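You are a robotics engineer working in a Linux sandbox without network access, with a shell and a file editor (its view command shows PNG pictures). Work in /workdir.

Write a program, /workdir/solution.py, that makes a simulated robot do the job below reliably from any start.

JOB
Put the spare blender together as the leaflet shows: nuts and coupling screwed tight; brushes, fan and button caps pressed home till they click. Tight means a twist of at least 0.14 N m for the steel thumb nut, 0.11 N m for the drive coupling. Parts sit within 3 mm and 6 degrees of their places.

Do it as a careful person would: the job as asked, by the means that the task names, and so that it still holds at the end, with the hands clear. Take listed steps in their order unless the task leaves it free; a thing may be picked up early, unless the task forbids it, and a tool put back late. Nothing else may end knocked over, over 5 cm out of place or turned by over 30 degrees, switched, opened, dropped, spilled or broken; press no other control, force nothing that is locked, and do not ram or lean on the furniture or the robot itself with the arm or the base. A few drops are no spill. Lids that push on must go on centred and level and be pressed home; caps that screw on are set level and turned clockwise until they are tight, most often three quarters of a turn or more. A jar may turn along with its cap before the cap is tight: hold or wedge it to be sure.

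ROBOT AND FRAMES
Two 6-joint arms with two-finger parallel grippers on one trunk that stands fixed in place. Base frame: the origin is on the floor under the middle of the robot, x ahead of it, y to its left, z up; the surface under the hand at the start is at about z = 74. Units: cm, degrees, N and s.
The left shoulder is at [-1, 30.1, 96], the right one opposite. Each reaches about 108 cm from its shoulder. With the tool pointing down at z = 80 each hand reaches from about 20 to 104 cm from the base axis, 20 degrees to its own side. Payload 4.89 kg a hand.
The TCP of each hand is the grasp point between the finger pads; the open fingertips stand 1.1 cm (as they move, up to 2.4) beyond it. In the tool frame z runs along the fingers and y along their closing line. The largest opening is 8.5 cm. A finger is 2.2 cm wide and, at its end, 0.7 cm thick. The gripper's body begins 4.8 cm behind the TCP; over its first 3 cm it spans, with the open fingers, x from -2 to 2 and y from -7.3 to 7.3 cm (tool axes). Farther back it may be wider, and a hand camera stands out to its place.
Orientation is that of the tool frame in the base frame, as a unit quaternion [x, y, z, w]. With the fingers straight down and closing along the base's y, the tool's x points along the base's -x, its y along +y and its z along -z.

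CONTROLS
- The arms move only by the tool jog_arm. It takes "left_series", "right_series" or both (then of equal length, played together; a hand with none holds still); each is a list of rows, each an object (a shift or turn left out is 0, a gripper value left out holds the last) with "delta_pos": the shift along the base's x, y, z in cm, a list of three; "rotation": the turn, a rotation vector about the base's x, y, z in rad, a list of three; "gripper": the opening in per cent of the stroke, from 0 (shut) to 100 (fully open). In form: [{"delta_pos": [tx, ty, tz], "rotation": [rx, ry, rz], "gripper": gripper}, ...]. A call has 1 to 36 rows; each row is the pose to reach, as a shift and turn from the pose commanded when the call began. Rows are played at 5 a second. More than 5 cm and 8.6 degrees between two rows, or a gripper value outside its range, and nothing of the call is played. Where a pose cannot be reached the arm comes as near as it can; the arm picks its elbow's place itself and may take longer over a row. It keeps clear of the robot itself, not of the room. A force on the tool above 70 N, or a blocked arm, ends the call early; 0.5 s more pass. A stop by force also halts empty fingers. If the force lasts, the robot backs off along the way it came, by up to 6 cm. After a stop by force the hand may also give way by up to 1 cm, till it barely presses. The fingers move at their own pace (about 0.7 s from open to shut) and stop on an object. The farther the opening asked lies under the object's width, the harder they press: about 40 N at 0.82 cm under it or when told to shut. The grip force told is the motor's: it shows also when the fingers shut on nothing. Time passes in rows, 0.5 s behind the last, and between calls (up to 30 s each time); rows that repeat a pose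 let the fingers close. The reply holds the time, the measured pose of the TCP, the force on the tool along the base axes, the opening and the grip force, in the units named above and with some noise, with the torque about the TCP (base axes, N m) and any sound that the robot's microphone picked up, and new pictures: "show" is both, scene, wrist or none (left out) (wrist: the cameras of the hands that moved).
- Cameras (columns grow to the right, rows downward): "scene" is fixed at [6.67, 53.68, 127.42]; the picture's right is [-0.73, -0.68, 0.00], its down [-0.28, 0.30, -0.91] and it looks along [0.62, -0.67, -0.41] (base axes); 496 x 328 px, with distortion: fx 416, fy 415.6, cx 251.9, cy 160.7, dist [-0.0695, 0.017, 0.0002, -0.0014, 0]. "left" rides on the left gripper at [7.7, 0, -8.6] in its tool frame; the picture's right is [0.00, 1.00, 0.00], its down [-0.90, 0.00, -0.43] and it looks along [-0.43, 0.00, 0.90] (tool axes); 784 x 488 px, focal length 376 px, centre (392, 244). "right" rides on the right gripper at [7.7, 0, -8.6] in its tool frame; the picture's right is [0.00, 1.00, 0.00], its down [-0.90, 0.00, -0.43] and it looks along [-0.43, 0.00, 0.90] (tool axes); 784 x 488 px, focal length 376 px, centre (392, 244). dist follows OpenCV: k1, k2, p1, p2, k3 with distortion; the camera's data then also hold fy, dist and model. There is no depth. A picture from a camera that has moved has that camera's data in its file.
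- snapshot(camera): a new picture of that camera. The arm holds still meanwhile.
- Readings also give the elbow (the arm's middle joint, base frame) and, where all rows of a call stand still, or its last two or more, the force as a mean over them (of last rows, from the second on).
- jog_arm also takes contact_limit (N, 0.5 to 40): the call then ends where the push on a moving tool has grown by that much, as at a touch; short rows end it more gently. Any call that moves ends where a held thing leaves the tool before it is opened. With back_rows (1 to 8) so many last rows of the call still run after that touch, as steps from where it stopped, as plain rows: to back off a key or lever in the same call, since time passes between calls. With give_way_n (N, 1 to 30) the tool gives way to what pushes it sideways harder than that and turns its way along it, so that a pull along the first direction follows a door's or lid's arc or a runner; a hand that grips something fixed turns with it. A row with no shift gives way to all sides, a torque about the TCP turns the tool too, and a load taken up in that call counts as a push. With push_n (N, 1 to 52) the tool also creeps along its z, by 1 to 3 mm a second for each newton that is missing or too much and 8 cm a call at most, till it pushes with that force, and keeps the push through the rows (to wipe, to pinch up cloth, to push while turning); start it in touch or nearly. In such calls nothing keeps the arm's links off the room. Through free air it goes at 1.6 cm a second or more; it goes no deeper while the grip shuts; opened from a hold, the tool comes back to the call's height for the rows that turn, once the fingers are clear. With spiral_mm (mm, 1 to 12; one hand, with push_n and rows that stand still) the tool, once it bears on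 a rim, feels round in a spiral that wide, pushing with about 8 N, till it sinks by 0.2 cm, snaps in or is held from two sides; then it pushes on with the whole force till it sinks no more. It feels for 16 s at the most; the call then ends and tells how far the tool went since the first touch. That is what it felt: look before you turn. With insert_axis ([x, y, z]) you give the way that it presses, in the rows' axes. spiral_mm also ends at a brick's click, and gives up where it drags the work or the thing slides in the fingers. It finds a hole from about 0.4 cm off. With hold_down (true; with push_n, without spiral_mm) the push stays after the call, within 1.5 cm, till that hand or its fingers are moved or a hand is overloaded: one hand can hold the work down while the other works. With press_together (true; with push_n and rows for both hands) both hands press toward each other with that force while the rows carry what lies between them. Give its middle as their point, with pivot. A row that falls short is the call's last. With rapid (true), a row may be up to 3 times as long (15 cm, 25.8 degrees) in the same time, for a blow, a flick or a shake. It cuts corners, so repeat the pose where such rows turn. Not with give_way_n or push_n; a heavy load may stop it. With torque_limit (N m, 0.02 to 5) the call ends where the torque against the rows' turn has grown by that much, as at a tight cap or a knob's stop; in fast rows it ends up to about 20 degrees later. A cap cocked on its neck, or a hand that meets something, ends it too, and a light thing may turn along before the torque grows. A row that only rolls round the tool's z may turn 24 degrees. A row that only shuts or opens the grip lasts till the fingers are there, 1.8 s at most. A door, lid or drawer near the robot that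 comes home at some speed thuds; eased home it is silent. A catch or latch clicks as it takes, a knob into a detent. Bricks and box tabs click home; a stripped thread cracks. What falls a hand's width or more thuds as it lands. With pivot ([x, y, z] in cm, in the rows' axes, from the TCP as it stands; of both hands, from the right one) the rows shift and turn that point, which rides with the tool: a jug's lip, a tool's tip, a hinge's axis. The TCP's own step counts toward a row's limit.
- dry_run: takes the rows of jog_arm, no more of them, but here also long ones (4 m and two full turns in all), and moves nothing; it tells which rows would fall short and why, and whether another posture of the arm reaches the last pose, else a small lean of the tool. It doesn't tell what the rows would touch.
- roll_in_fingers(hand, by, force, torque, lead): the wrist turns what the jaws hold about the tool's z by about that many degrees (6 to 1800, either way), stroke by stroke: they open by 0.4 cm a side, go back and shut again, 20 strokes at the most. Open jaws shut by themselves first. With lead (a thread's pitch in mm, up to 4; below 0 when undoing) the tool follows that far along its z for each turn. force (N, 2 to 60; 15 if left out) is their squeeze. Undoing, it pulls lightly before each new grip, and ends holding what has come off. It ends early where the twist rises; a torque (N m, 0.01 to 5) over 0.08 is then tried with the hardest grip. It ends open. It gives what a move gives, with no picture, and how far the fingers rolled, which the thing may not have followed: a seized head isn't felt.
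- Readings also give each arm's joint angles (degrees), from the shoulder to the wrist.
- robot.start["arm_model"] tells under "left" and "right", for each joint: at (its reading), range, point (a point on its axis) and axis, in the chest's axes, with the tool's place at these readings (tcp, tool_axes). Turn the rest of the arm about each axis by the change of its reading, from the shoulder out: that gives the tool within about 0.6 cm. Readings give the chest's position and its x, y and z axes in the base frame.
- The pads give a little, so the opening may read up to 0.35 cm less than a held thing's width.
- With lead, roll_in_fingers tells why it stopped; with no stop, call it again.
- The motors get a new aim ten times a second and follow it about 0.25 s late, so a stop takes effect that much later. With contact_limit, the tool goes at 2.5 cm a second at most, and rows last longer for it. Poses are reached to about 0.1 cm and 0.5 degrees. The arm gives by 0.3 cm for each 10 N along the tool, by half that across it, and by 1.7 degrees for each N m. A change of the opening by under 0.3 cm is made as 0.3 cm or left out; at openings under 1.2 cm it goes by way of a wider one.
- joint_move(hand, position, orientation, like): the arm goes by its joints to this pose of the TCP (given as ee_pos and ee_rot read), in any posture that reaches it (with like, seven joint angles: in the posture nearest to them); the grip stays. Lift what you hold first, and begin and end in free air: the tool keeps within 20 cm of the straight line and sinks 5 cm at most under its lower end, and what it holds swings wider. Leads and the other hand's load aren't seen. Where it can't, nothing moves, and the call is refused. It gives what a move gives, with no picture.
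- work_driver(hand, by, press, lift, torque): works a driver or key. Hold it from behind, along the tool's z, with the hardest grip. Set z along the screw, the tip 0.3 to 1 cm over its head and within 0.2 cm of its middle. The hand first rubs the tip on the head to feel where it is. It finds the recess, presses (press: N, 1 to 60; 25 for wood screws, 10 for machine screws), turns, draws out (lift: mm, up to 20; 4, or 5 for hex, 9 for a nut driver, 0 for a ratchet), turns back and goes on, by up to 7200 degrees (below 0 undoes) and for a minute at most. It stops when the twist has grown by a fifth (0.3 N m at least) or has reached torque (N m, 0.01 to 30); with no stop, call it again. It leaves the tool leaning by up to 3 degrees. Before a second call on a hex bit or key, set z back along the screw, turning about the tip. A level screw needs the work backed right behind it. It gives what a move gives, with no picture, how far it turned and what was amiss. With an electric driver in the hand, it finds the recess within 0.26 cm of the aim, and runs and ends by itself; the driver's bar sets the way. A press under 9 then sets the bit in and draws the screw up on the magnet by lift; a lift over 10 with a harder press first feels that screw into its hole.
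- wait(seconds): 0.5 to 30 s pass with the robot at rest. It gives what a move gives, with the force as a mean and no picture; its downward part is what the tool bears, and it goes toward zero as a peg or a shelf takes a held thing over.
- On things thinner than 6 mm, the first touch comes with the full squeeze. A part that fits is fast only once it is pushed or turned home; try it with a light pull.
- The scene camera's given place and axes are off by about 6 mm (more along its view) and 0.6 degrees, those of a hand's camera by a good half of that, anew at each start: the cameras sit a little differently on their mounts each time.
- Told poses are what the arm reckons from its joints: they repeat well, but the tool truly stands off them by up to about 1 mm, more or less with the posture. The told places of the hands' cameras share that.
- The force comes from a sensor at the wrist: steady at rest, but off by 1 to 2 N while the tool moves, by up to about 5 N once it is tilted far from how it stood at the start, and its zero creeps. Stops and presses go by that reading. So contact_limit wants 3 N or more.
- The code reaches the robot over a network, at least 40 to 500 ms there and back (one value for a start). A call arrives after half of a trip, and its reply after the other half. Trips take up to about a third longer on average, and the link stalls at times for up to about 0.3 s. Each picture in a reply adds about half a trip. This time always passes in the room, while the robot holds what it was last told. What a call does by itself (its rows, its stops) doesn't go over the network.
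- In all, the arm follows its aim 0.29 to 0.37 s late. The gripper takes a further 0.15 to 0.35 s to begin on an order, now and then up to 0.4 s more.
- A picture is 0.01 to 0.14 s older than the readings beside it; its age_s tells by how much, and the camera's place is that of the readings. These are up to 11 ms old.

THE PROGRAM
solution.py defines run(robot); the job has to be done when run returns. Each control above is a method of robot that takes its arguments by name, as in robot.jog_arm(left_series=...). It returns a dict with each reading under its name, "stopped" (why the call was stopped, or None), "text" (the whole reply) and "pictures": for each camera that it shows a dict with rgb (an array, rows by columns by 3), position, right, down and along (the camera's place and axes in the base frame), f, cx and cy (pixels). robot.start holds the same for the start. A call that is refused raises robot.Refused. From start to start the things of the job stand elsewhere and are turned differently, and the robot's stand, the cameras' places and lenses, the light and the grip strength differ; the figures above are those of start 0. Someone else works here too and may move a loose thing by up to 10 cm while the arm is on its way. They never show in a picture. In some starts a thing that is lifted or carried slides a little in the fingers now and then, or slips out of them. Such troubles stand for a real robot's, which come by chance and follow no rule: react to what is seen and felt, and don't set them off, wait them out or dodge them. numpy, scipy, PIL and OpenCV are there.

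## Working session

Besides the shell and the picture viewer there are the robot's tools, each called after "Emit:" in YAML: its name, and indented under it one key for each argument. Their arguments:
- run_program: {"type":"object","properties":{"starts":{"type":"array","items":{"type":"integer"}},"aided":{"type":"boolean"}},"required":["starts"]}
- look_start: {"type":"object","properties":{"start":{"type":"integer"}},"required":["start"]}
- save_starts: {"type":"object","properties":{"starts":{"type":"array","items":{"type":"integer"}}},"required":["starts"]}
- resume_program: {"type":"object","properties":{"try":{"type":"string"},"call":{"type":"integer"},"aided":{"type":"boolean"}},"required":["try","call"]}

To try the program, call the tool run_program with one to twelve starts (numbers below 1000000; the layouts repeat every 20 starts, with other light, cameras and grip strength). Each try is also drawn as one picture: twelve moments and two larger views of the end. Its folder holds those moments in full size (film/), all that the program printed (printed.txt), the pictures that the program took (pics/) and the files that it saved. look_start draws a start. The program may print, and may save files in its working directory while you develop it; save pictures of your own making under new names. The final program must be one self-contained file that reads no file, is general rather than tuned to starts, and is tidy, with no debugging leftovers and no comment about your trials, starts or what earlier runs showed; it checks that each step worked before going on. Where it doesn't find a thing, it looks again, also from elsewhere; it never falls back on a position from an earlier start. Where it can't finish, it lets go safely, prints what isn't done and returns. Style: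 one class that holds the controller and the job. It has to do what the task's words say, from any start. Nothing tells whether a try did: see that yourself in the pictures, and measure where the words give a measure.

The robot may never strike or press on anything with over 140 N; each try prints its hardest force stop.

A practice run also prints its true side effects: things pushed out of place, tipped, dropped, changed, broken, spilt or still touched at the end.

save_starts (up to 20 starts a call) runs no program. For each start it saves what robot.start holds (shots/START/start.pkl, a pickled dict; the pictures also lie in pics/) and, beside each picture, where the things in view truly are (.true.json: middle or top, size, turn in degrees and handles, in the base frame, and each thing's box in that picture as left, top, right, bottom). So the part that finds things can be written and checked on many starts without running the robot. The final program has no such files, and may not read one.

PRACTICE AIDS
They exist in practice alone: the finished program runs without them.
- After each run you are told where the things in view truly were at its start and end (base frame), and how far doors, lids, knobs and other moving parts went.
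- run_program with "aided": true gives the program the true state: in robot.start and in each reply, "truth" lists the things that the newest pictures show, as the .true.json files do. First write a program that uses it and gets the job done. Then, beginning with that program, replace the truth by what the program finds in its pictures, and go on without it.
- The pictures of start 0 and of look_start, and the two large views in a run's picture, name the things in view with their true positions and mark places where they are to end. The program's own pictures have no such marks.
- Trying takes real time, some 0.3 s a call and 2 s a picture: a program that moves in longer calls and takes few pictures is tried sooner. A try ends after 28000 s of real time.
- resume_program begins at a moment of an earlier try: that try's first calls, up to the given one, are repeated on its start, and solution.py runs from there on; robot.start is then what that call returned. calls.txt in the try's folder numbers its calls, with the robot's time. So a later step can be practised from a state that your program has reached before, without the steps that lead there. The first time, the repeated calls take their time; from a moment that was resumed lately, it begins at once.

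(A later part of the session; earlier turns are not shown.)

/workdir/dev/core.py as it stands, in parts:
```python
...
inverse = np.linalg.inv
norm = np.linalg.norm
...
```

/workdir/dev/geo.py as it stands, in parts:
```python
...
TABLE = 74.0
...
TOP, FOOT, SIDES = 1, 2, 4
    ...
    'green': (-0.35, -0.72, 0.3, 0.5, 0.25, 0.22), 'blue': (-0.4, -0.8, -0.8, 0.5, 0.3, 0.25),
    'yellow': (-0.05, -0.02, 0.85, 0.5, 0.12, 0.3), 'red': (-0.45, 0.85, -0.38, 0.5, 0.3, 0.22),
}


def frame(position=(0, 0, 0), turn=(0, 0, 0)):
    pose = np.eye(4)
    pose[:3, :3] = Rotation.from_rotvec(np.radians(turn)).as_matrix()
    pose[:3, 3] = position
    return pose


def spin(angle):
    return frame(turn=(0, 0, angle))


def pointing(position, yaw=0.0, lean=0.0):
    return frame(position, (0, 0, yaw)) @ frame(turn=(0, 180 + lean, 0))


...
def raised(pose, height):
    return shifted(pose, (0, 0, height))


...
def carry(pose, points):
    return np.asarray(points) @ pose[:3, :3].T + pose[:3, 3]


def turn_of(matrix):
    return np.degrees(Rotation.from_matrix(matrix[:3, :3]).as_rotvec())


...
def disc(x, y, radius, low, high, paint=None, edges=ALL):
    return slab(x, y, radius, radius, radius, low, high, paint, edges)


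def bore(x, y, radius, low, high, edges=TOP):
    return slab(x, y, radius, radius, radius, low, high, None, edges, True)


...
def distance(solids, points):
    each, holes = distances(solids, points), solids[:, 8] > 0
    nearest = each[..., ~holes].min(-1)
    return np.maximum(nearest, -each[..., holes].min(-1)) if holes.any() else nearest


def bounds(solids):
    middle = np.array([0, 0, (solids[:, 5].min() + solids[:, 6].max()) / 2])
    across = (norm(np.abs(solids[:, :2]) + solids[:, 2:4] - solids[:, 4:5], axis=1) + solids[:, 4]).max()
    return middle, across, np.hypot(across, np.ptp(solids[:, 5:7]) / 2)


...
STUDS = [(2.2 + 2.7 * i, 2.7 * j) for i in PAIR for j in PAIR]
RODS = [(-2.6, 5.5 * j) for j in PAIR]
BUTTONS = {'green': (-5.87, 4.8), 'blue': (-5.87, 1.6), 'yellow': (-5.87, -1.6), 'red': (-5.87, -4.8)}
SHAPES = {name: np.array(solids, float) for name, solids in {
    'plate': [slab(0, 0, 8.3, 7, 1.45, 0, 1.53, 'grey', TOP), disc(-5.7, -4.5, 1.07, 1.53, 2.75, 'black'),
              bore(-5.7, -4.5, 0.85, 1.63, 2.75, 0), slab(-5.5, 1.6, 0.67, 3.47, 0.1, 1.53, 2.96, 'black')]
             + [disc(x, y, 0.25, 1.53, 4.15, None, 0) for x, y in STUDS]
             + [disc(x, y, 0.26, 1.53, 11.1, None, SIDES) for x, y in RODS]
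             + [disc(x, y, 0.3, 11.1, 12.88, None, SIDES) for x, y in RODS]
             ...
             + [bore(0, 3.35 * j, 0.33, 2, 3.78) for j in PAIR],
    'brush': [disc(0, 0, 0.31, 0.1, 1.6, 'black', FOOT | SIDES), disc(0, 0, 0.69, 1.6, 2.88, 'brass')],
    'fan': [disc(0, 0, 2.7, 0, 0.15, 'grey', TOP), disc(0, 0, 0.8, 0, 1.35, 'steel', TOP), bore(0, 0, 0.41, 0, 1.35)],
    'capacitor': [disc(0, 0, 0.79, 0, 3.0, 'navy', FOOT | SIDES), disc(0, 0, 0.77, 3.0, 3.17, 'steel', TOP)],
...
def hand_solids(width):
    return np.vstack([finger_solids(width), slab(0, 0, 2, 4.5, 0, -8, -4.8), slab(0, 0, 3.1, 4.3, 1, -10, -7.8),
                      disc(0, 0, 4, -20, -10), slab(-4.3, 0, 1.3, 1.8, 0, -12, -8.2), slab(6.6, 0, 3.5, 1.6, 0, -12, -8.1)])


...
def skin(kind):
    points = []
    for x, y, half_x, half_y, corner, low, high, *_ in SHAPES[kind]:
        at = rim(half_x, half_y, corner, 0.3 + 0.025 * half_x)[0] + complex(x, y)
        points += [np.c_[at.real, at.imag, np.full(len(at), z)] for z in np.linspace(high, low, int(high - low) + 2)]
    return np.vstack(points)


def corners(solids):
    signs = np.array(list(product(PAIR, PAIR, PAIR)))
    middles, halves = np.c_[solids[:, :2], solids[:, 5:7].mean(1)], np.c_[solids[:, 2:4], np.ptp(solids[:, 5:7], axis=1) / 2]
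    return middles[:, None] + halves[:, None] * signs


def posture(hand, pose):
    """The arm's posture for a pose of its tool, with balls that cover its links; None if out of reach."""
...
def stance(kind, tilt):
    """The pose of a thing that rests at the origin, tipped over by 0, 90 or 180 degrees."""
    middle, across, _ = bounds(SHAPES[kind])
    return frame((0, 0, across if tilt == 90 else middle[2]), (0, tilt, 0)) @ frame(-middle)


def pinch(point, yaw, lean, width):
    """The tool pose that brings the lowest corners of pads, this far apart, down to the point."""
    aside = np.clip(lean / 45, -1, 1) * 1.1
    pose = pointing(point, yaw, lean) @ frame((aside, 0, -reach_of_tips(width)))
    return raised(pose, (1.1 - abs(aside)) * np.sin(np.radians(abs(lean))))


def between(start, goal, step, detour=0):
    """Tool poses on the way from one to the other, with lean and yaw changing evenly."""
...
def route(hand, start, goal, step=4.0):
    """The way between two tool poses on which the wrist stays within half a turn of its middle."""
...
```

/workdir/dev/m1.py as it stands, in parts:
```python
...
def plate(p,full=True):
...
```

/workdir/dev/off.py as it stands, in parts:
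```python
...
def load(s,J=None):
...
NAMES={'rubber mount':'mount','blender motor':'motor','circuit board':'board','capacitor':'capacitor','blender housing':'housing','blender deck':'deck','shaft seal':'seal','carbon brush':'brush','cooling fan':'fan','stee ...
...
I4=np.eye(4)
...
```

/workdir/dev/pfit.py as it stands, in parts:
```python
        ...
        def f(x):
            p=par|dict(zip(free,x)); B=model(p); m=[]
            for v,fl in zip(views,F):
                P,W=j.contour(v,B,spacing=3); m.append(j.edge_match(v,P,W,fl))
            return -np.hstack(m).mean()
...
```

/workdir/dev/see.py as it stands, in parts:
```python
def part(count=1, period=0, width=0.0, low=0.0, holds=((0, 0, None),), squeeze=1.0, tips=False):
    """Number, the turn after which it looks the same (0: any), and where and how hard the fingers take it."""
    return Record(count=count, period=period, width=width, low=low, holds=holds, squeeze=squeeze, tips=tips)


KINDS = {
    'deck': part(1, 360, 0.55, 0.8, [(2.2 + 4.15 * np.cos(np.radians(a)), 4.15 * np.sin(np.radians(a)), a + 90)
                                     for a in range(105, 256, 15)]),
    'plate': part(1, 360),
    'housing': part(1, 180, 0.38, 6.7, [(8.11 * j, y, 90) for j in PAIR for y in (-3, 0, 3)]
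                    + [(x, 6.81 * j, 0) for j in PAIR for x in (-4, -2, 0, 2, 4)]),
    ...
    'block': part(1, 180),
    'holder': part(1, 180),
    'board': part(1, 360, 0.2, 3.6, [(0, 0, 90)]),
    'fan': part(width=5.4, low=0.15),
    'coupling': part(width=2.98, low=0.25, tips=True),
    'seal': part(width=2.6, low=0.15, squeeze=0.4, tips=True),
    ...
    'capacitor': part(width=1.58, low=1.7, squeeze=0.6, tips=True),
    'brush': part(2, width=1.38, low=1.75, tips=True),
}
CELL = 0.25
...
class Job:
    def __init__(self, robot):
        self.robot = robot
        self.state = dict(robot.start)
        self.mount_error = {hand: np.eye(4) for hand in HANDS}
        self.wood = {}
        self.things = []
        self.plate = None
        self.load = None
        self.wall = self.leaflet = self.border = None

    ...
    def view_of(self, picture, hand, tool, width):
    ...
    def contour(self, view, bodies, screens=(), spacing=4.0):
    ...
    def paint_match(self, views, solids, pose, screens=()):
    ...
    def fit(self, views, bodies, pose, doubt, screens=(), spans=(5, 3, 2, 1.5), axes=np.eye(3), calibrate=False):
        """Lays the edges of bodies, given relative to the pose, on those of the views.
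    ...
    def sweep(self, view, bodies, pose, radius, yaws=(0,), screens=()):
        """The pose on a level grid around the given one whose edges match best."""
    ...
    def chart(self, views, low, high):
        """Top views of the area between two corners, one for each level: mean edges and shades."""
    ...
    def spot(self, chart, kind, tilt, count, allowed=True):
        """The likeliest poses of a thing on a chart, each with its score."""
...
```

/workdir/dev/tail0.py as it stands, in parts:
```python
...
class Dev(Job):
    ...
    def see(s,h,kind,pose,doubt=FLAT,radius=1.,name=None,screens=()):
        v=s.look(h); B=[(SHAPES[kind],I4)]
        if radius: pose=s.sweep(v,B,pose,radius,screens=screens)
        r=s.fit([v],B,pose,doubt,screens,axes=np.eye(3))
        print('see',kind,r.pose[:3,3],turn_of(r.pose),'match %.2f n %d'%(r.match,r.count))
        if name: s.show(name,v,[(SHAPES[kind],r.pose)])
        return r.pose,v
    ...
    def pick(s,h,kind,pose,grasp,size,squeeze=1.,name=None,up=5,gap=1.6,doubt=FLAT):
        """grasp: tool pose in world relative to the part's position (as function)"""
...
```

View /workdir/view/a.jpg

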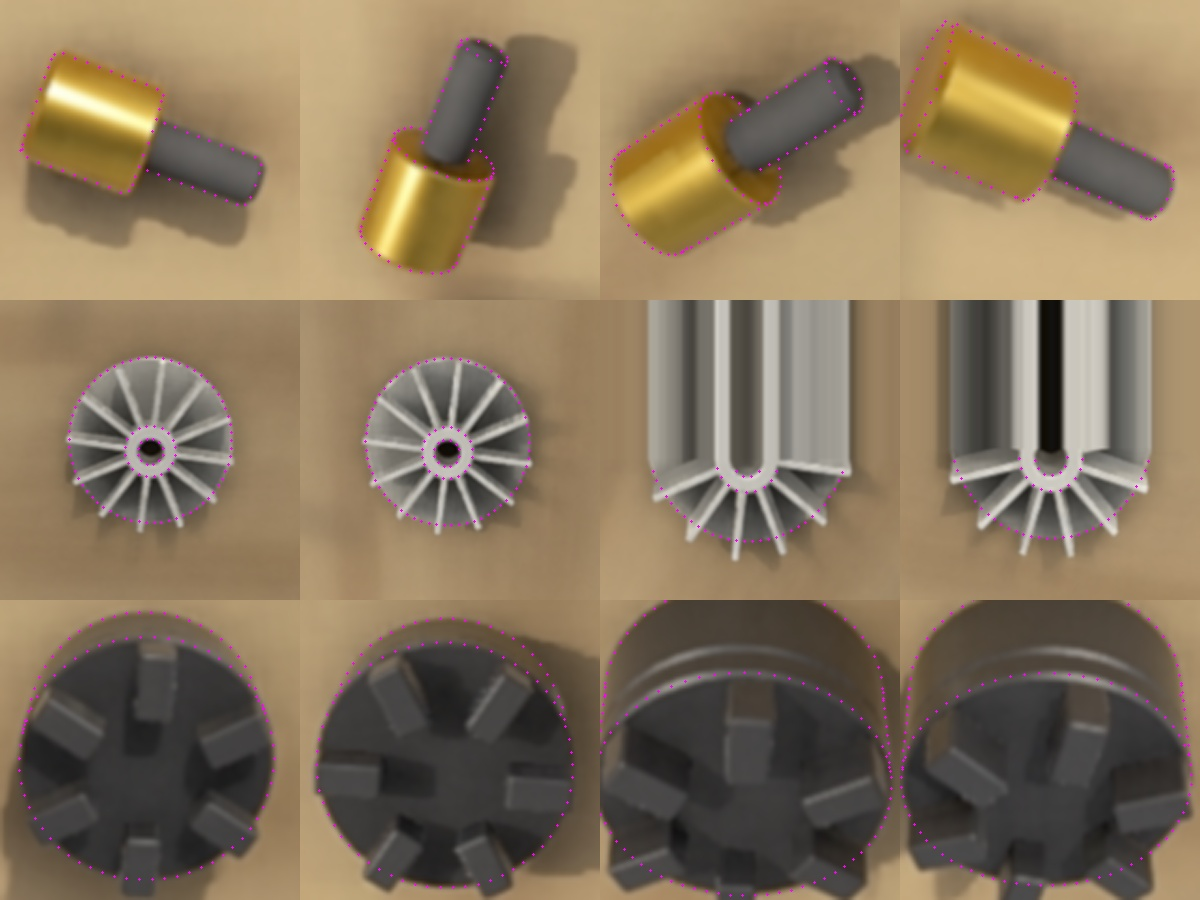

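```bash
cd /workdir && python3 - <<'EOF'
s=open('dev/geo.py').read()
s=s.replace("[disc(0, 0, 0.31, 0.1, 1.6, 'black', FOOT | SIDES), disc(0, 0, 0.69, 1.6, 2.88, 'brass')]","[disc(0, 0, 0.31, 0.1, 1.5, 'black', FOOT | SIDES), disc(0, 0, 0.68, 1.5, 2.88, 'brass')]")
s=s.replace("""[disc(0, 0, 2.7, 0, 0.15, 'grey', TOP), disc(0, 0, 0.8, 0, 1.35, 'steel', TOP), bore(0, 0, 0.41, 0, 1.35)],""","""[disc(0, 0, 2.7, 0, 0.15, 'nylon', TOP), disc(0, 0, 2.4, 0.15, 1.2, 'nylon', 0),
            disc(0, 0, 0.8, 0, 1.35, 'nylon', TOP), bore(0, 0, 0.41, 0, 1.35)],""")
s=s.replace("""'red': (-0.45, 0.85, -0.38, 0.5, 0.3, 0.22),
""","""'red': (-0.45, 0.85, -0.38, 0.5, 0.3, 0.22),
    'nylon': (-0.15, -0.18, -0.28, 0.55, 0.06, 0.08),
""")
s=s.replace("""    middle, across, _ = bounds(SHAPES[kind])
""","""    if kind == 'board':
        return frame((0, 0, 0.2), (0, -3.5, 0))
    middle, across, _ = bounds(SHAPES[kind])
""")
open('dev/geo.py','w').write(s)
s=open('dev/see.py').read()
s=s.replace("""    'holder': part(1, 180),
    'board': part(1, 360, 0.2, 3.6, [(0, 0, 90)]),
""","""    'board': part(1, 360, 0.2, 3.6, [(0, 0, 90)]),
    'holder': part(1, 180),
""").replace("'brush': part(2, width=1.38, low=1.75, tips=True)","'brush': part(2, width=1.36, low=1.7, tips=True)")
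open('dev/see.py','w').write(s)
EOF
cat > dev/find.py <<'EOF'

    # ---- finding things ----

    def bodies(self, without=None):
        return [(SHAPES[thing.kind], thing.pose) for thing in self.things if thing is not without and not thing.lost]

    def add(self, kind, pose):
        self.things.append(Record(kind=kind, pose=pose, lost=False, seat=None))
        return self.things[-1]

    def examine(self, views, kind, pose, radius, screens=()):
        """Fits a thing that rests near the pose to the views, of which the first counts most."""
        solids = SHAPES[kind]
        lying = abs(pose[2, 2]) < 0.5
        turn = min(8, 40 / bounds(solids)[1]) if lying or KINDS[kind].period else 0.01
        tilt = 3 if kind == 'board' else 0.1
        middle = frame(carry(pose, bounds(solids)[0]))
        body = [(solids, inverse(middle) @ pose)]
        middle = self.sweep(views[0], body, middle, radius, (0, -turn / 2, turn / 2) if turn > 1 else (0,), screens)
        found = self.fit(views, body, middle, (0.5, 0.5, 0.03, tilt, tilt, turn), screens)
        found.pose = found.pose @ body[0][1]
        found.paint = self.paint_match(views, solids, found.pose, screens)
        return found

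    def best_views(self, views, kind, pose, screens, count=2):
        shown = [len(self.contour(view, [(SHAPES[kind], pose)], screens)[0]) * (1.0 if view.hand == 'right' else 0.7)
                 for view in views]
        order = np.argsort(shown)[::-1]
        return [views[i] for i in order if views[i].hand == views[order[0]].hand][:count]

    def room_on(self, chart, without=None):
        """How far each cell of the chart lies from the known things."""
        taken = np.zeros(chart.shape, np.uint8)
        for thing in self.things:
            if thing is not without and not thing.lost and thing.kind != 'holder':
                cells = (carry(thing.pose, skin(thing.kind))[:, :2] - chart.low) / CELL
                cv2.fillConvexPoly(taken, cv2.convexHull(np.round(cells[:, ::-1]).astype(np.int32)), 1)
        return cv2.distanceTransform(1 - taken, cv2.DIST_L2, 3) * CELL

    def seek(self, views, chart, kind, tilts, count, allowed):
        """Things of a kind that the views show at allowed cells of the chart beside known things, the surest first."""
        allowed = allowed & (self.room_on(chart) > 0.6 * SHAPES[kind][:, 2:4].max(0).min())
        found, screens = [], self.bodies()
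        for tilt in tilts:
            for score, pose in self.spot(chart, kind, tilt, count + 2, allowed):
                if score > 0.12:
                    seen = self.examine(self.best_views(views, kind, pose, screens), kind, pose, 0.7, screens)
                    seen.score = np.sqrt(score * np.sqrt(max(seen.match, 0) * seen.paint))
                    seen.raw = score
                    found.append(seen)
        return sorted(found, key=lambda seen: -seen.score)

    def gauge_wood(self, views):
        for hand in {view.hand for view in views}:
            shades = np.vstack([view.shade[::4, ::4][view.clear[::4, ::4] > 0] for view in views if view.hand == hand])
            self.wood[hand] = np.median(shades[(shades[:, 1] > 0.08) & (shades[:, 2] > 0.2)], axis=0)

    @staticmethod
    def table_on(chart):
        """The chart's bare wood, and the table that it outlines."""
        bare = cv2.morphologyEx((chart.bare > 0.3).astype(np.uint8), cv2.MORPH_OPEN, np.ones((5, 5), np.uint8))
        largest = max(cv2.findContours(bare, cv2.RETR_EXTERNAL, cv2.CHAIN_APPROX_SIMPLE)[0], key=cv2.contourArea)
        table = cv2.fillConvexPoly(np.zeros_like(bare), cv2.convexHull(largest), 1) > 0
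        return (bare > 0) & table, table

    def find_bounds(self, chart, bare):
        """Where the table ends in front, at the wall on the right, and at the foot of the leaflet behind the plate."""
        row, column = np.round((self.plate.pose[:2, 3] - chart.low) / CELL).astype(int)
        reach = int(14 / CELL)
        across = bare[row - reach:row + reach].mean(0) > 0.15
        along = bare[:, column - reach:column + reach].mean(1) > 0.15
        self.wall = chart.low[1] + CELL * across.argmax() - 0.5
        self.front = chart.low[0] + CELL * along.argmax()
        self.leaflet = chart.low[0] + CELL * (row + reach + np.r_[along[row + reach:], False].argmin())
        self.border = 2 * self.plate.pose[1, 3] - self.wall + 1.5

    def before_leaflet(self, chart):
        x, y = chart.low[:, None, None] + CELL * np.indices(chart.shape)
        return (x < self.leaflet) | (np.abs(y - self.plate.pose[1, 3]) > 22)

    def find_plate(self, views, chart):
        bare, table = self.table_on(chart)
        self.things = []
        for kind in ('deck', 'plate'):
            self.plate = self.add(kind, self.seek(views, chart, kind, [0], 1, table)[0].pose)
        self.find_bounds(chart, bare)

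    def find_parts(self, views, chart):
        allowed = self.table_on(chart)[1] & self.before_leaflet(chart)
        allowed &= chart.low[1] + CELL * np.arange(chart.shape[1]) < self.border
        for kind in KINDS:
            missing = KINDS[kind].count - sum(thing.kind == kind for thing in self.things)
            if missing and kind != 'holder':
                found = self.seek(views, chart, kind, [90 if kind == 'brush' else 0], missing, allowed)
                self.note(kind, found)
                for seen in found[:missing]:
                    self.add(kind, seen.pose)
                    if kind == 'board':
                        below = frame((*seen.pose[:2, 3], TABLE), (0, 0, turn_of(seen.pose)[2]))
                        self.add('holder', self.examine(self.best_views(views, 'holder', below, ()), 'holder', below, 0.7).pose)

    def note(self, kind, found):
        pass
EOF
cat > /tmp/a.py <<'EOF'
exec(open('/workdir/dev/off.py').read())
from collections import defaultdict
IN=defaultdict(list); OUT=defaultdict(list)
class J(Job):
    def note(j,k,f):
        n=KINDS[k].count
        T=np.array([t['centre'][:2] for t in tr if NAMES.get(t['name'])==k]).reshape(-1,2)
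        for i,x in enumerate(f[:n+1]):
            c=carry(x.pose,bounds(SHAPES[k])[0])[:2]; e=norm(T-c,axis=1).min(initial=99)
            (IN if i<n else OUT)[k].append((x.score,x.raw,x.match,x.paint))
            if i<n and len(T) and e>1.5: print('S',s,k,'WRONG',c,x.score)
        if len(f)<n: print('S',s,'MISSING',k)
        if k=='board': print('%d'%turn_of(f[0].pose)[2],'/',[t['yaw']+90 for t in tr if 'board' in t['name']],end=' ')
for s in map(int,sys.argv[1:]):
    j,vs,tr=load(s,J); t0=time.time()
    ch=j.chart(vs,(28,-75),(112,40)); j.find_plate(vs,ch)
    j.fit([v for v in vs if v.hand=='left'],[(SHAPES['plate'],I4)],j.plate.pose,[.01]*6,spans=(8,6,4,3,2),calibrate=True)
    ch=j.chart(vs,(28,-75),(112,40)); j.find_parts(vs,ch)
    pickle.dump((j.things,j.wall,j.leaflet,j.front,j.border),open(f'/workdir/data/th_{s}.pkl','wb'))
print()
for k in IN: print(k,'min',np.min(IN[k],0),'med',np.median(IN[k],0),'out max',np.max(OUT[k],0) if OUT[k] else '')
EOF
export OMP_NUM_THREADS=1; (python3 /tmp/a.py 0 1 2 3 4 5 6 7 8 9 > /tmp/o1 2>&1 & python3 /tmp/a.py 10 11 12 13 14 15 16 17 18 19 > /tmp/o2 2>&1; wait); cat /tmp/o1 /tmp/o2
```

```text
0 / [0.0] 26 / [27.0] 11 / [12.0] -3 / [-7.0] -4 / [-6.0] -28 / [-27.0] 2 / [4.0] 14 / [12.0] -7 / [-8.0] -3 / [-5.0] 
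housing min [0.6  0.54 0.65 0.6 ] med [0.67 0.6  0.79 0.69] out max [0.29 0.28 0.29 0.47]
motor min [0.42 0.32 0.58 0.45] med [0.51 0.4  0.68 0.56] out max [0.2  0.2  0.13 0.37]
block min [0.5  0.5  0.65 0.39] med [0.64 0.6  0.83 0.55] out max [0.41 0.38 0.43 0.52]
board min [0.45 0.46 0.39 0.43] med [0.53 0.54 0.61 0.45] out max [0.3  0.29 0.72 0.29]
fan min [0.51 0.46 0.42 0.67] med [0.56 0.49 0.54 0.74] out max [0.32 0.34 0.15 0.85]
coupling min [0.62 0.59 0.65 0.59] med [0.66 0.65 0.74 0.62] out max [0.37 0.27 0.65 0.51]
seal min [0.61 0.61 0.65 0.57] med [0.71 0.67 0.79 0.72] out max [0.35 0.33 0.42 0.88]
green min [0.6  0.65 0.52 0.6 ] med [0.74 0.68 0.83 0.77] out max [0.07 0.18 0.58 0.  ]
blue min [0.67 0.61 0.79 0.61] med [0.69 0.64 0.85 0.65] out max [0.17 0.15 0.57 0.12]
yellow min [0.61 0.56 0.73 0.57] med [0.72 0.66 0.82 0.72] out max [0.27 0.27 0.49 0.18]
red min [0.65 0.59 0.72 0.61] med [0.69 0.64 0.81 0.67] out max 
mount min [0.49 0.37 0.57 0.33] med [0.66 0.6  0.8  0.63] out max [0.13 0.13 0.37 0.04]
nut min [0.51 0.54 0.44 0.44] med [0.63 0.62 0.75 0.53] out max [0.34 0.33 0.27 0.8 ]
capacitor min [0.58 0.53 0.75 0.5 ] med [0.62 0.58 0.81 0.55] out max [0.33 0.41 0.3  0.3 ]
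brush min [0.41 0.37 0.32 0.45] med [0.48 0.42 0.5  0.58] out max [0.35 0.31 0.36 0.54]
6 / [7.0] 7 / [7.0] 2 / [2.0] 9 / [10.0] 11 / [11.0] 9 / [10.0] 0 / [-2.0] -5 / [-5.0] 0 / [-4.0] -17 / [-19.0] 
housing min [0.62 0.54 0.77 0.61] med [0.65 0.57 0.84 0.65] out max [0.29 0.32 0.23 0.36]
motor min [0.41 0.3  0.45 0.48] med [0.5  0.4  0.65 0.58] out max [0.17 0.17 0.12 0.3 ]
block min [0.56 0.55 0.58 0.48] med [0.63 0.6  0.84 0.53] out max [0.43 0.42 0.47 0.53]
board min [0.49 0.48 0.52 0.36] med [0.52 0.55 0.59 0.47] out max [0.32 0.3  0.62 0.47]
fan min [0.41 0.39 0.25 0.63] med [0.55 0.47 0.54 0.72] out max [0.3  0.32 0.14 0.77]
coupling min [0.59 0.59 0.6  0.57] med [0.65 0.65 0.73 0.62] out max [0.26 0.28 0.65 0.4 ]
seal min [0.53 0.62 0.59 0.3 ] med [0.69 0.67 0.75 0.69] out max [0.36 0.34 0.35 0.83]
green min [0.62 0.6  0.64 0.61] med [0.73 0.68 0.82 0.76] out max [0.06 0.15 0.4  0.  ]
blue min [0.64 0.58 0.8  0.57] med [0.68 0.63 0.85 0.63] out max [0.17 0.15 0.53 0.1 ]
yellow min [0.6  0.59 0.49 0.62] med [0.71 0.66 0.79 0.73] out max [0.29 0.3  0.45 0.2 ]
red min [0.64 0.58 0.61 0.65] med [0.71 0.66 0.81 0.7 ] out max 
mount min [0.49 0.47 0.42 0.37] med [0.64 0.62 0.77 0.6 ] out max [0.11 0.13 0.36 0.03]
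nut min [0.48 0.46 0.45 0.47] med [0.62 0.6  0.69 0.56] out max [0.35 0.33 0.28 0.72]
capacitor min [0.47 0.53 0.46 0.38] med [0.6  0.56 0.79 0.53] out max [0.28 0.35 0.35 0.35]
brush min [0.28 0.36 0.12 0.3 ] med [0.46 0.43 0.49 0.59] out max [0.33 0.31 0.32 0.48]
```

```bash
cd /workdir && cat > dev/move.py <<'EOF'

    # ---- moving ----

    def call(self, name, **arguments):
        try:
            reply = getattr(self.robot, name)(**arguments)
        except self.robot.Refused as refusal:
            raise RuntimeError(f'a move was refused: {refusal}')
        self.state.update(reply)
        return reply

    def tool(self, hand):
        pose = frame(self.state[hand + '_ee_pos'])
        pose[:3, :3] = Rotation.from_quat(self.state[hand + '_ee_rot']).as_matrix()
        return pose

    def width(self, hand):
        return self.state[hand + '_width']

    def look(self, hand):
        picture = self.call('snapshot', camera=hand)['pictures'][hand]
        return self.view_of(picture, hand, self.tool(hand), self.width(hand))

    def jog(self, hand, shifts, turns=None, opening=None, **options):
        rows = [{'delta_pos': [float(value) for value in shift]} for shift in shifts]
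        for row, turn in zip(rows, turns or ()):
            row['rotation'] = np.radians(turn).tolist()
        if opening is not None:
            rows[0]['gripper'] = float(np.clip(opening / 0.085, 0, 100))
        return self.call('jog_arm', **{hand + '_series': rows}, **options)

    def follow(self, hand, path, opening=None, **options):
        for first in range(0, len(path), 36):
            start, poses = self.tool(hand), path[first:first + 36]
            reply = self.jog(hand, [pose[:3, 3] - start[:3, 3] for pose in poses],
                             [turn_of(pose[:3, :3] @ start[:3, :3].T) for pose in poses], opening, **options)
            if reply['stopped']:
                raise RuntimeError(f'the {hand} hand was stopped on its way')
        if norm(self.tool(hand)[:3, 3] - path[-1][:3, 3]) > 1:
            raise RuntimeError(f'the {hand} hand fell short')

    def glide(self, hand, goal, opening=None, step=4.0, **options):
        self.follow(hand, route(hand, self.tool(hand), goal, step) + [goal], opening, **options)

    def nudge(self, hand, shift, step=1.0, **options):
        """A straight move from the commanded pose; tells why it was stopped, if it was."""
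        count = int(np.clip(np.ceil(norm(shift) / step), 1, 36))
        return self.jog(hand, np.outer(np.arange(1, count + 1) / count, shift), **options)['stopped']

    def settle(self, hand, goal):
        for gain in (0.6, 0.5, 0.5):
            tool = self.tool(hand)
            shift, turn = goal[:3, 3] - tool[:3, 3], turn_of(goal[:3, :3] @ tool[:3, :3].T)
            if norm(shift[:2]) < 0.025 and abs(shift[2]) < 0.06 and norm(turn) < 0.35:
                break
            self.jog(hand, [gain * shift] * 2, [gain * turn] * 2)

    def grip(self, hand, opening):
        self.jog(hand, np.zeros((3, 3)), opening=opening)

    def gaps(self, hand, tool, width, skip=None, load=None):
        """The arm's posture and what room the hand has: to the wall, then to the table and all else around."""
        arm = posture(hand, tool)
        if not arm:
            return None, np.zeros(2)
        solids = hand_solids(width)
        outer = carry(tool, corners(solids).reshape(-1, 3))
        if load:
            outer = np.vstack([outer, carry(tool @ load.hold, skin(load.thing.kind))])
        x, y, z, radius = np.vstack([np.c_[outer, np.zeros(len(outer))], arm.balls + (0, 0, 0, 1)]).T
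        beside = np.abs(y - self.middle) - 22
        gaps = [(y - radius - self.wall).min(), (z - radius).min() - TABLE,
                (np.max([0.88 * (self.leaflet - x) + 0.47 * (z - TABLE), beside, z - TABLE - 27], axis=0) - radius).min(),
                max((np.maximum(self.border + 1 - y, z - TABLE - 8) - radius).min(), 0.3)]
        for thing in self.things:
            if thing is skip or thing.lost or norm(thing.pose[:2, 3] - tool[:2, 3]) > 36:
                continue
            points = carry(thing.pose, skin(thing.kind))
            local = carry(inverse(tool), points)
            near = (np.abs(local - (2.2, 0, -8)) < (10, 10, 13)).all(1)
            gaps.append(distance(solids, local[near]).min(initial=9))
            if tool[2, 2] > -0.9:
                gaps.append((norm(points[::3, None] - arm.balls[:, :3], axis=2) - arm.balls[:, 3]).min() - 0.5)
            if load:
                local, shape = carry(inverse(load.hold), local), SHAPES[load.thing.kind]
                middle, _, size = bounds(shape)
                gaps.append(distance(shape[shape[:, 8] == 0], local[norm(local - middle, axis=1) < size + 2]).min(initial=9))
        return arm, np.array(gaps)

    def strain(self, hand, tool, width, skip=None):
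        """How awkward a pose of the hand is; infinite where it is out of reach or touches anything."""
        if tool[2, 2] > -0.45:
            return np.inf
        arm, gaps = self.gaps(hand, tool, width, skip)
        if not arm or not 14 < arm.bend < 150 or abs(arm.skew) > 60 or gaps[0] < 0.5 or gaps.min() < 0.08:
            return np.inf
        return (10 * np.exp(-gaps[2:] / 0.4).sum() + 3 * np.exp(-gaps[0] / 3) + 2 * np.exp(-arm.bend / 25)
                + 0.4 * (arm.roll / 180) ** 4 + 4 * (1 + tool[2, 2]) + 3 * (hand == 'left'))

    def travel(self, hand, goal, opening=None):
        """Takes the hand to the goal over all that stands in the way, with what it carries kept low."""
        start, width = self.tool(hand), max(self.width(hand), opening or 0)
        load = self.load if self.load and self.load.hand == hand else None
        path, heights = [start] + route(hand, start, goal, 3.2), []
        for pose in path:
            lift = 0 if load else max(0, TABLE + 14 - pose[2, 3])
            while lift < 25 and self.gaps(hand, raised(pose, lift), width, load and load.thing, load)[1][1:].min() < 1.3:
                lift += 1
            heights.append(pose[2, 3] + lift)
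        apart = np.abs(np.subtract.outer(np.arange(len(path)), np.arange(len(path))))
        heights = (np.array(heights) - 2.5 * (apart - 1).clip(0)).max(1)
        over = [raised(pose, height - pose[2, 3]) for pose, height in zip(path, heights)]
        self.follow(hand, between(start, over[0], 3.0) + over, opening)
        if heights[-1] > goal[2, 3] + 0.2:
            self.glide(hand, goal, contact_limit=None if load is None and goal[2, 3] > TABLE + 14 else 9)

    def park(self, hand):
        goal = pointing((42, 45, 108) if hand == 'left' else (42, self.wall + 25, 108))
        if norm(self.tool(hand)[:3, 3] - goal[:3, 3]) > 2:
            self.travel(hand, goal)

    # ---- planning ----

    @staticmethod
    def grasps(kind, pose, leans):
        """Ways to take a resting thing: the tool's pose and the width between the pads."""
        spec, (middle, across, _) = KINDS[kind], bounds(SHAPES[kind])
        height, found = 2 * middle[2], []
        if abs(pose[2, 2]) > 0.7:
            standing = pose if pose[2, 2] > 0 else pose @ frame((0, 0, height), (180, 0, 0))
            for (x, y, way), lean in product(spec.holds, leans):
                for yaw in range(0, 360, 12) if way is None else (way, way + 180):
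                    aside = frame((np.sign(lean) * (across - 1.7), 0, 0)) if pose[2, 2] < 0 else np.eye(4)
                    found.append((standing @ frame((x, y, spec.low), (0, 0, yaw)) @ aside
                                  @ pinch((0, 0, 0), 0, lean, spec.width), spec.width))
        else:
            heading = np.degrees(np.arctan2(pose[1, 2], pose[0, 2]))
            for lean, half in product(leans, (0, 180)):
                neck = max(1.7, height - 0.43) if abs(lean) > 40 else max(height - 0.7, height / 2)
                found.append((pinch(carry(pose, (0, 0, neck)) - (0, 0, across - 0.13), heading + half, lean, spec.width), spec.width))
                if abs(lean) < 40:
                    found.append((pinch(carry(pose, middle) - (0, 0, across - 0.15), heading + half + 90, lean, height), height))
        return found

    def best_goal(self, hand, thing, hold, width, goals, cache=None):
        """Among poses for a held thing the one that suits the hand best, with its strain."""
        cache, best = {} if cache is None else cache, (np.inf, None)
        for goal in goals:
            tool = goal @ inverse(hold)
            key = hand, (np.round(tool, 1) + 0.0).tobytes()
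            if key not in cache:
                cache[key] = self.strain(hand, tool, max(width + 0.7, 1.4), thing)
            if cache[key] < best[0]:
                best = cache[key], goal
        return best

    def plan(self, thing, pose, goals, leans, hands):
        """The best way to take a thing from a pose to one of the goals; None if there is none."""
        picks = []
        for hand, (tool, width) in product(hands, self.grasps(thing.kind, pose, leans)):
            hold = inverse(tool) @ pose
            if (goals[0] @ inverse(hold))[2, 2] < -0.45:
                lever = norm(carry(hold, bounds(SHAPES[thing.kind])[0])[:2])
                picks.append((self.strain(hand, tool, width + 1.4, thing) + 0.3 * lever, hand, hold, width))
        best, cache = None, {}
        for strain, hand, hold, width in sorted(picks, key=lambda pick: pick[0]):
            if strain >= (best.strain if best else np.inf):
                break
            more, goal = self.best_goal(hand, thing, hold, width, goals, cache)
            if strain + more < (best.strain if best else np.inf):
                best = Record(strain=strain + more, hand=hand, thing=thing, hold=hold, width=width, goals=goals, goal=goal)
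        return best
EOF
python3 - <<'EOF'
s=open('/workdir/dev/see.py').read()
s=s.replace("self.wall = self.leaflet = self.border = None","self.wall = self.front = self.leaflet = self.middle = self.border = None")
open('/workdir/dev/see.py','w').write(s)
s=open('/workdir/dev/find.py').read()
s=s.replace("        self.border = 2 * self.plate.pose[1, 3] - self.wall + 1.5","        self.middle = self.plate.pose[1, 3]\n        self.border = 2 * self.middle - self.wall + 1.5").replace("np.abs(y - self.plate.pose[1, 3]) > 22","np.abs(y - self.middle) > 22")
open('/workdir/dev/find.py','w').write(s)
EOF
echo "geo.py see.py find.py move.py" > dev/ORDER
cat > /tmp/a.py <<'EOF'
exec(open('/workdir/dev/off.py').read())
SEQ=[('mount',(x,y,1.53),.8) for x,y in STUDS]+[('motor',(2.2,0,2.93),0),('brush',(2.2,3.35,5.21),0.1),('brush',(2.2,-3.35,5.21),0.1),('fan',(2.2,0,8.6),0),('capacitor',(-5.7,-4.5,1.63),0),('board',(-5.5,1.6,1.63),0),('housing',(0,0,1.53),0),('deck',(0,0,10.73),0)]+[('nut',(x,y,11.28),0) for x,y in RODS]+[('seal',(2.2,0,11.28),0),('coupling',(2.2,0,12.2),0)]+[(c,(*BUTTONS[c],11.35),0) for c in('green','red','blue','yellow')]
for s in map(int,sys.argv[1:]):
    j=Job(Record(start={})); j.things,j.wall,j.leaflet,j.front,j.border=pickle.load(open(f'/workdir/data/th_{s}.pkl','rb'))
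    j.plate=[t for t in j.things if t.kind=='plate'][0]; j.middle=j.plate.pose[1,3]; t0=time.time()
    print('\nS',s,end=' ')
    for k,at,drop in SEQ:
        seat=j.plate.pose@frame(at); per=KINDS[k].period or 12
        goals=[raised(seat,drop)@spin(a) for a in range(0,360,per)]
        ps=[(j.plan(t,t.pose,goals,(-45,45,-55,55) if k=='brush' else (0,),['right']),t) for t in j.things if t.kind==k and t.seat is None]
        p,t=min(ps,key=lambda q:q[0].strain if q[0] else 1e9)
        if p is None or p.strain>4: print(k,'%.0f'%(p.strain if p else np.inf),'(%d,%d)'%tuple(t.pose[:2,3]-j.plate.pose[:2,3]),end='; ')
        t.pose=seat; t.seat=1
    print('t%d'%(time.time()-t0),end='')
EOF
export OMP_NUM_THREADS=1; (python3 /tmp/a.py 0 1 2 3 4 5 6 7 8 9 > /tmp/o1 2>&1 & python3 /tmp/a.py 10 11 12 13 14 15 16 17 18 19 > /tmp/o2 2>&1; wait); cat /tmp/o1 /tmp/o2
```

```text
S 0 mount 8 (-14,3); mount 8 (-21,27); brush 7 (-20,2); brush 8 (-18,9); board inf (16,9); deck inf (15,-32); nut inf (0,-29); nut inf (9,10); coupling 5 (-22,-21); green inf (-2,-12); red 7 (-19,-14); blue inf (-7,10); yellow inf (-10,-33); t3
S 1 mount 8 (-9,19); mount 8 (-15,15); brush 7 (-16,18); brush inf (0,-15); capacitor inf (-1,9); board inf (14,10); nut inf (-8,-34); nut inf (3,-10); seal 7 (-13,6); coupling inf (-13,-35); green inf (-14,-28); red inf (4,-36); blue inf (-4,-27); yellow 6 (-16,-15); t2
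S 2 mount 8 (-9,13); mount 8 (-3,28); brush 7 (-7,19); brush inf (-8,30); board inf (15,7); deck inf (14,-27); nut 6 (-14,-25); coupling 4 (-15,-4); green inf (-16,-34); red 7 (-14,-14); blue 12 (-12,7); yellow 7 (-13,-21); t3
S 3 mount 8 (-21,24); mount 8 (-15,0); brush inf (-3,24); brush inf (12,19); board inf (14,9); deck inf (14,-30); nut 4 (-4,-18); nut inf (-6,-24); coupling 5 (-13,-19); green 6 (-15,6); red 10 (-5,14); blue inf (-4,-12); yellow inf (0,-36); t2
S 4 mount 8 (-21,14); mount 8 (-1,35); brush 8 (0,-11); brush inf (-13,0); board inf (16,4); deck inf (18,-29); coupling 4 (7,-15); green 9 (4,-24); red 7 (-4,-20); blue inf (-21,-22); yellow 7 (-8,-12); t3
S 5 mount 8 (-14,5); mount 8 (-11,10); brush 9 (0,27); brush inf (-2,-14); board inf (16,-1); deck inf (12,-30); nut inf (-5,-36); coupling inf (4,-10); green 6 (-16,-7); red inf (-13,-36); blue 6 (-17,-23); yellow 7 (-5,-22); t2
S 6 mount 8 (-17,3); mount 8 (-22,25); brush inf (-6,13); brush inf (8,14); board inf (16,10); deck inf (12,-29); nut 4 (4,16); nut 6 (14,-5); coupling inf (-1,-31); green 6 (-16,-7); red inf (0,-37); blue inf (-1,-12); yellow 6 (-11,13); t2
S 7 mount 8 (-19,24); mount 8 (5,15); mount 4 (-5,40); brush 7 (-4,20); brush inf (11,11); board inf (17,12); deck inf (12,-31); nut 5 (-4,-22); coupling inf (-5,-36); green 7 (-9,-21); red inf (-19,-27); blue 6 (9,-17); yellow 6 (4,-16); t2
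S 8 mount 8 (-16,15); mount 8 (-11,8); brush 10 (-6,8); brush inf (-13,-7); board inf (16,11); deck inf (13,-28); nut inf (-10,-25); nut inf (0,-33); green 12 (10,-10); red 7 (18,-10); blue 14 (-14,2); yellow 6 (-11,-14); t2
S 9 mount 8 (-21,27); mount 8 (-15,29); brush 8 (9,17); brush inf (10,12); board inf (17,15); deck inf (14,-30); nut 4 (7,-13); nut 9 (-10,-11); seal inf (11,4); coupling inf (-5,-11); green 7 (-3,-18); red inf (-17,-35); blue 6 (16,-5); yellow inf (-2,-28); t2
S 10 mount 8 (-10,11); mount 8 (-13,27); brush 7 (-12,-1); brush inf (15,8); board inf (15,0); deck inf (19,-30); nut inf (-22,-27); nut inf (2,-25); coupling 5 (-9,-18); green 15 (-13,-4); red inf (-3,-27); blue inf (0,-32); yellow 6 (-24,-9); t2
S 11 mount 8 (-17,20); mount 8 (-15,27); brush 7 (-20,12); brush 10 (-6,9); board inf (15,7); deck inf (13,-29); nut 7 (-14,4); coupling inf (-12,-6); green inf (-20,-16); red inf (-4,-35); blue inf (0,-26); yellow 6 (-6,-15); t3
S 12 mount 8 (-15,1); mount 8 (-8,37); brush 7 (-4,29); brush 8 (0,33); board inf (15,7); deck inf (13,-29); nut inf (-1,-34); coupling 10 (-7,-12); green 7 (-16,-16); red inf (0,-12); blue 6 (5,-18); yellow inf (-2,-29); t3
S 13 mount 8 (-20,9); mount 8 (7,16); brush 9 (-15,11); brush inf (11,19); board inf (15,11); housing 5 (16,32); deck inf (9,-27); nut inf (-8,-33); nut inf (-7,-11); coupling 4 (-16,-12); green 6 (-26,-5); red 6 (-17,0); blue inf (-6,11); yellow 6 (0,-15); t2
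S 14 mount 8 (-19,8); mount 8 (-24,0); brush 7 (-12,22); brush 8 (-4,13); board inf (18,7); deck inf (11,-31); nut inf (12,4); nut inf (-3,-28); coupling 4 (16,-11); green inf (-8,-26); red 7 (14,-16); blue inf (-29,-15); yellow inf (-21,-12); t2
S 15 mount 8 (-12,3); mount 8 (-16,31); brush 7 (-20,25); brush inf (0,-15); board inf (19,7); deck inf (12,-31); nut 4 (18,-18); coupling 6 (14,-5); green 8 (-5,-22); red inf (-17,-27); blue 6 (6,14); yellow 6 (-18,1); t3
S 16 mount 8 (-13,4); mount 8 (-8,17); brush inf (16,17); brush inf (-19,2); fan inf (0,-24); board inf (15,0); deck inf (19,-33); nut 5 (-13,-21); nut inf (0,-10); coupling inf (-13,-32); green inf (-4,-30); red inf (-6,-24); blue 6 (-2,-15); yellow 6 (18,-9); t2
S 17 mount 8 (-6,15); mount 8 (5,11); mount 5 (-3,40); brush 8 (-4,19); brush inf (17,7); board inf (9,19); housing inf (24,33); deck inf (10,-29); nut inf (-3,-26); coupling inf (-8,-28); green 8 (-9,-23); red 7 (-4,-15); blue inf (-20,-27); yellow 7 (-22,-23); t2
S 18 mount 8 (-18,18); mount 8 (-16,2); brush 7 (-26,8); brush inf (19,19); board inf (15,11); deck inf (18,-32); nut 4 (14,-6); nut inf (-8,-29); green inf (-7,-10); red 7 (-6,-16); blue inf (-15,-33); yellow inf (4,-24); t2
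S 19 mount 8 (-14,22); mount 8 (-10,15); brush 11 (-13,0); brush inf (-3,31); board inf (15,8); deck inf (12,-29); nut inf (-9,-11); seal inf (-7,9); coupling inf (-8,-26); green inf (-25,-19); red 7 (0,-16); blue 5 (-15,6); yellow 6 (-19,1); t2
```

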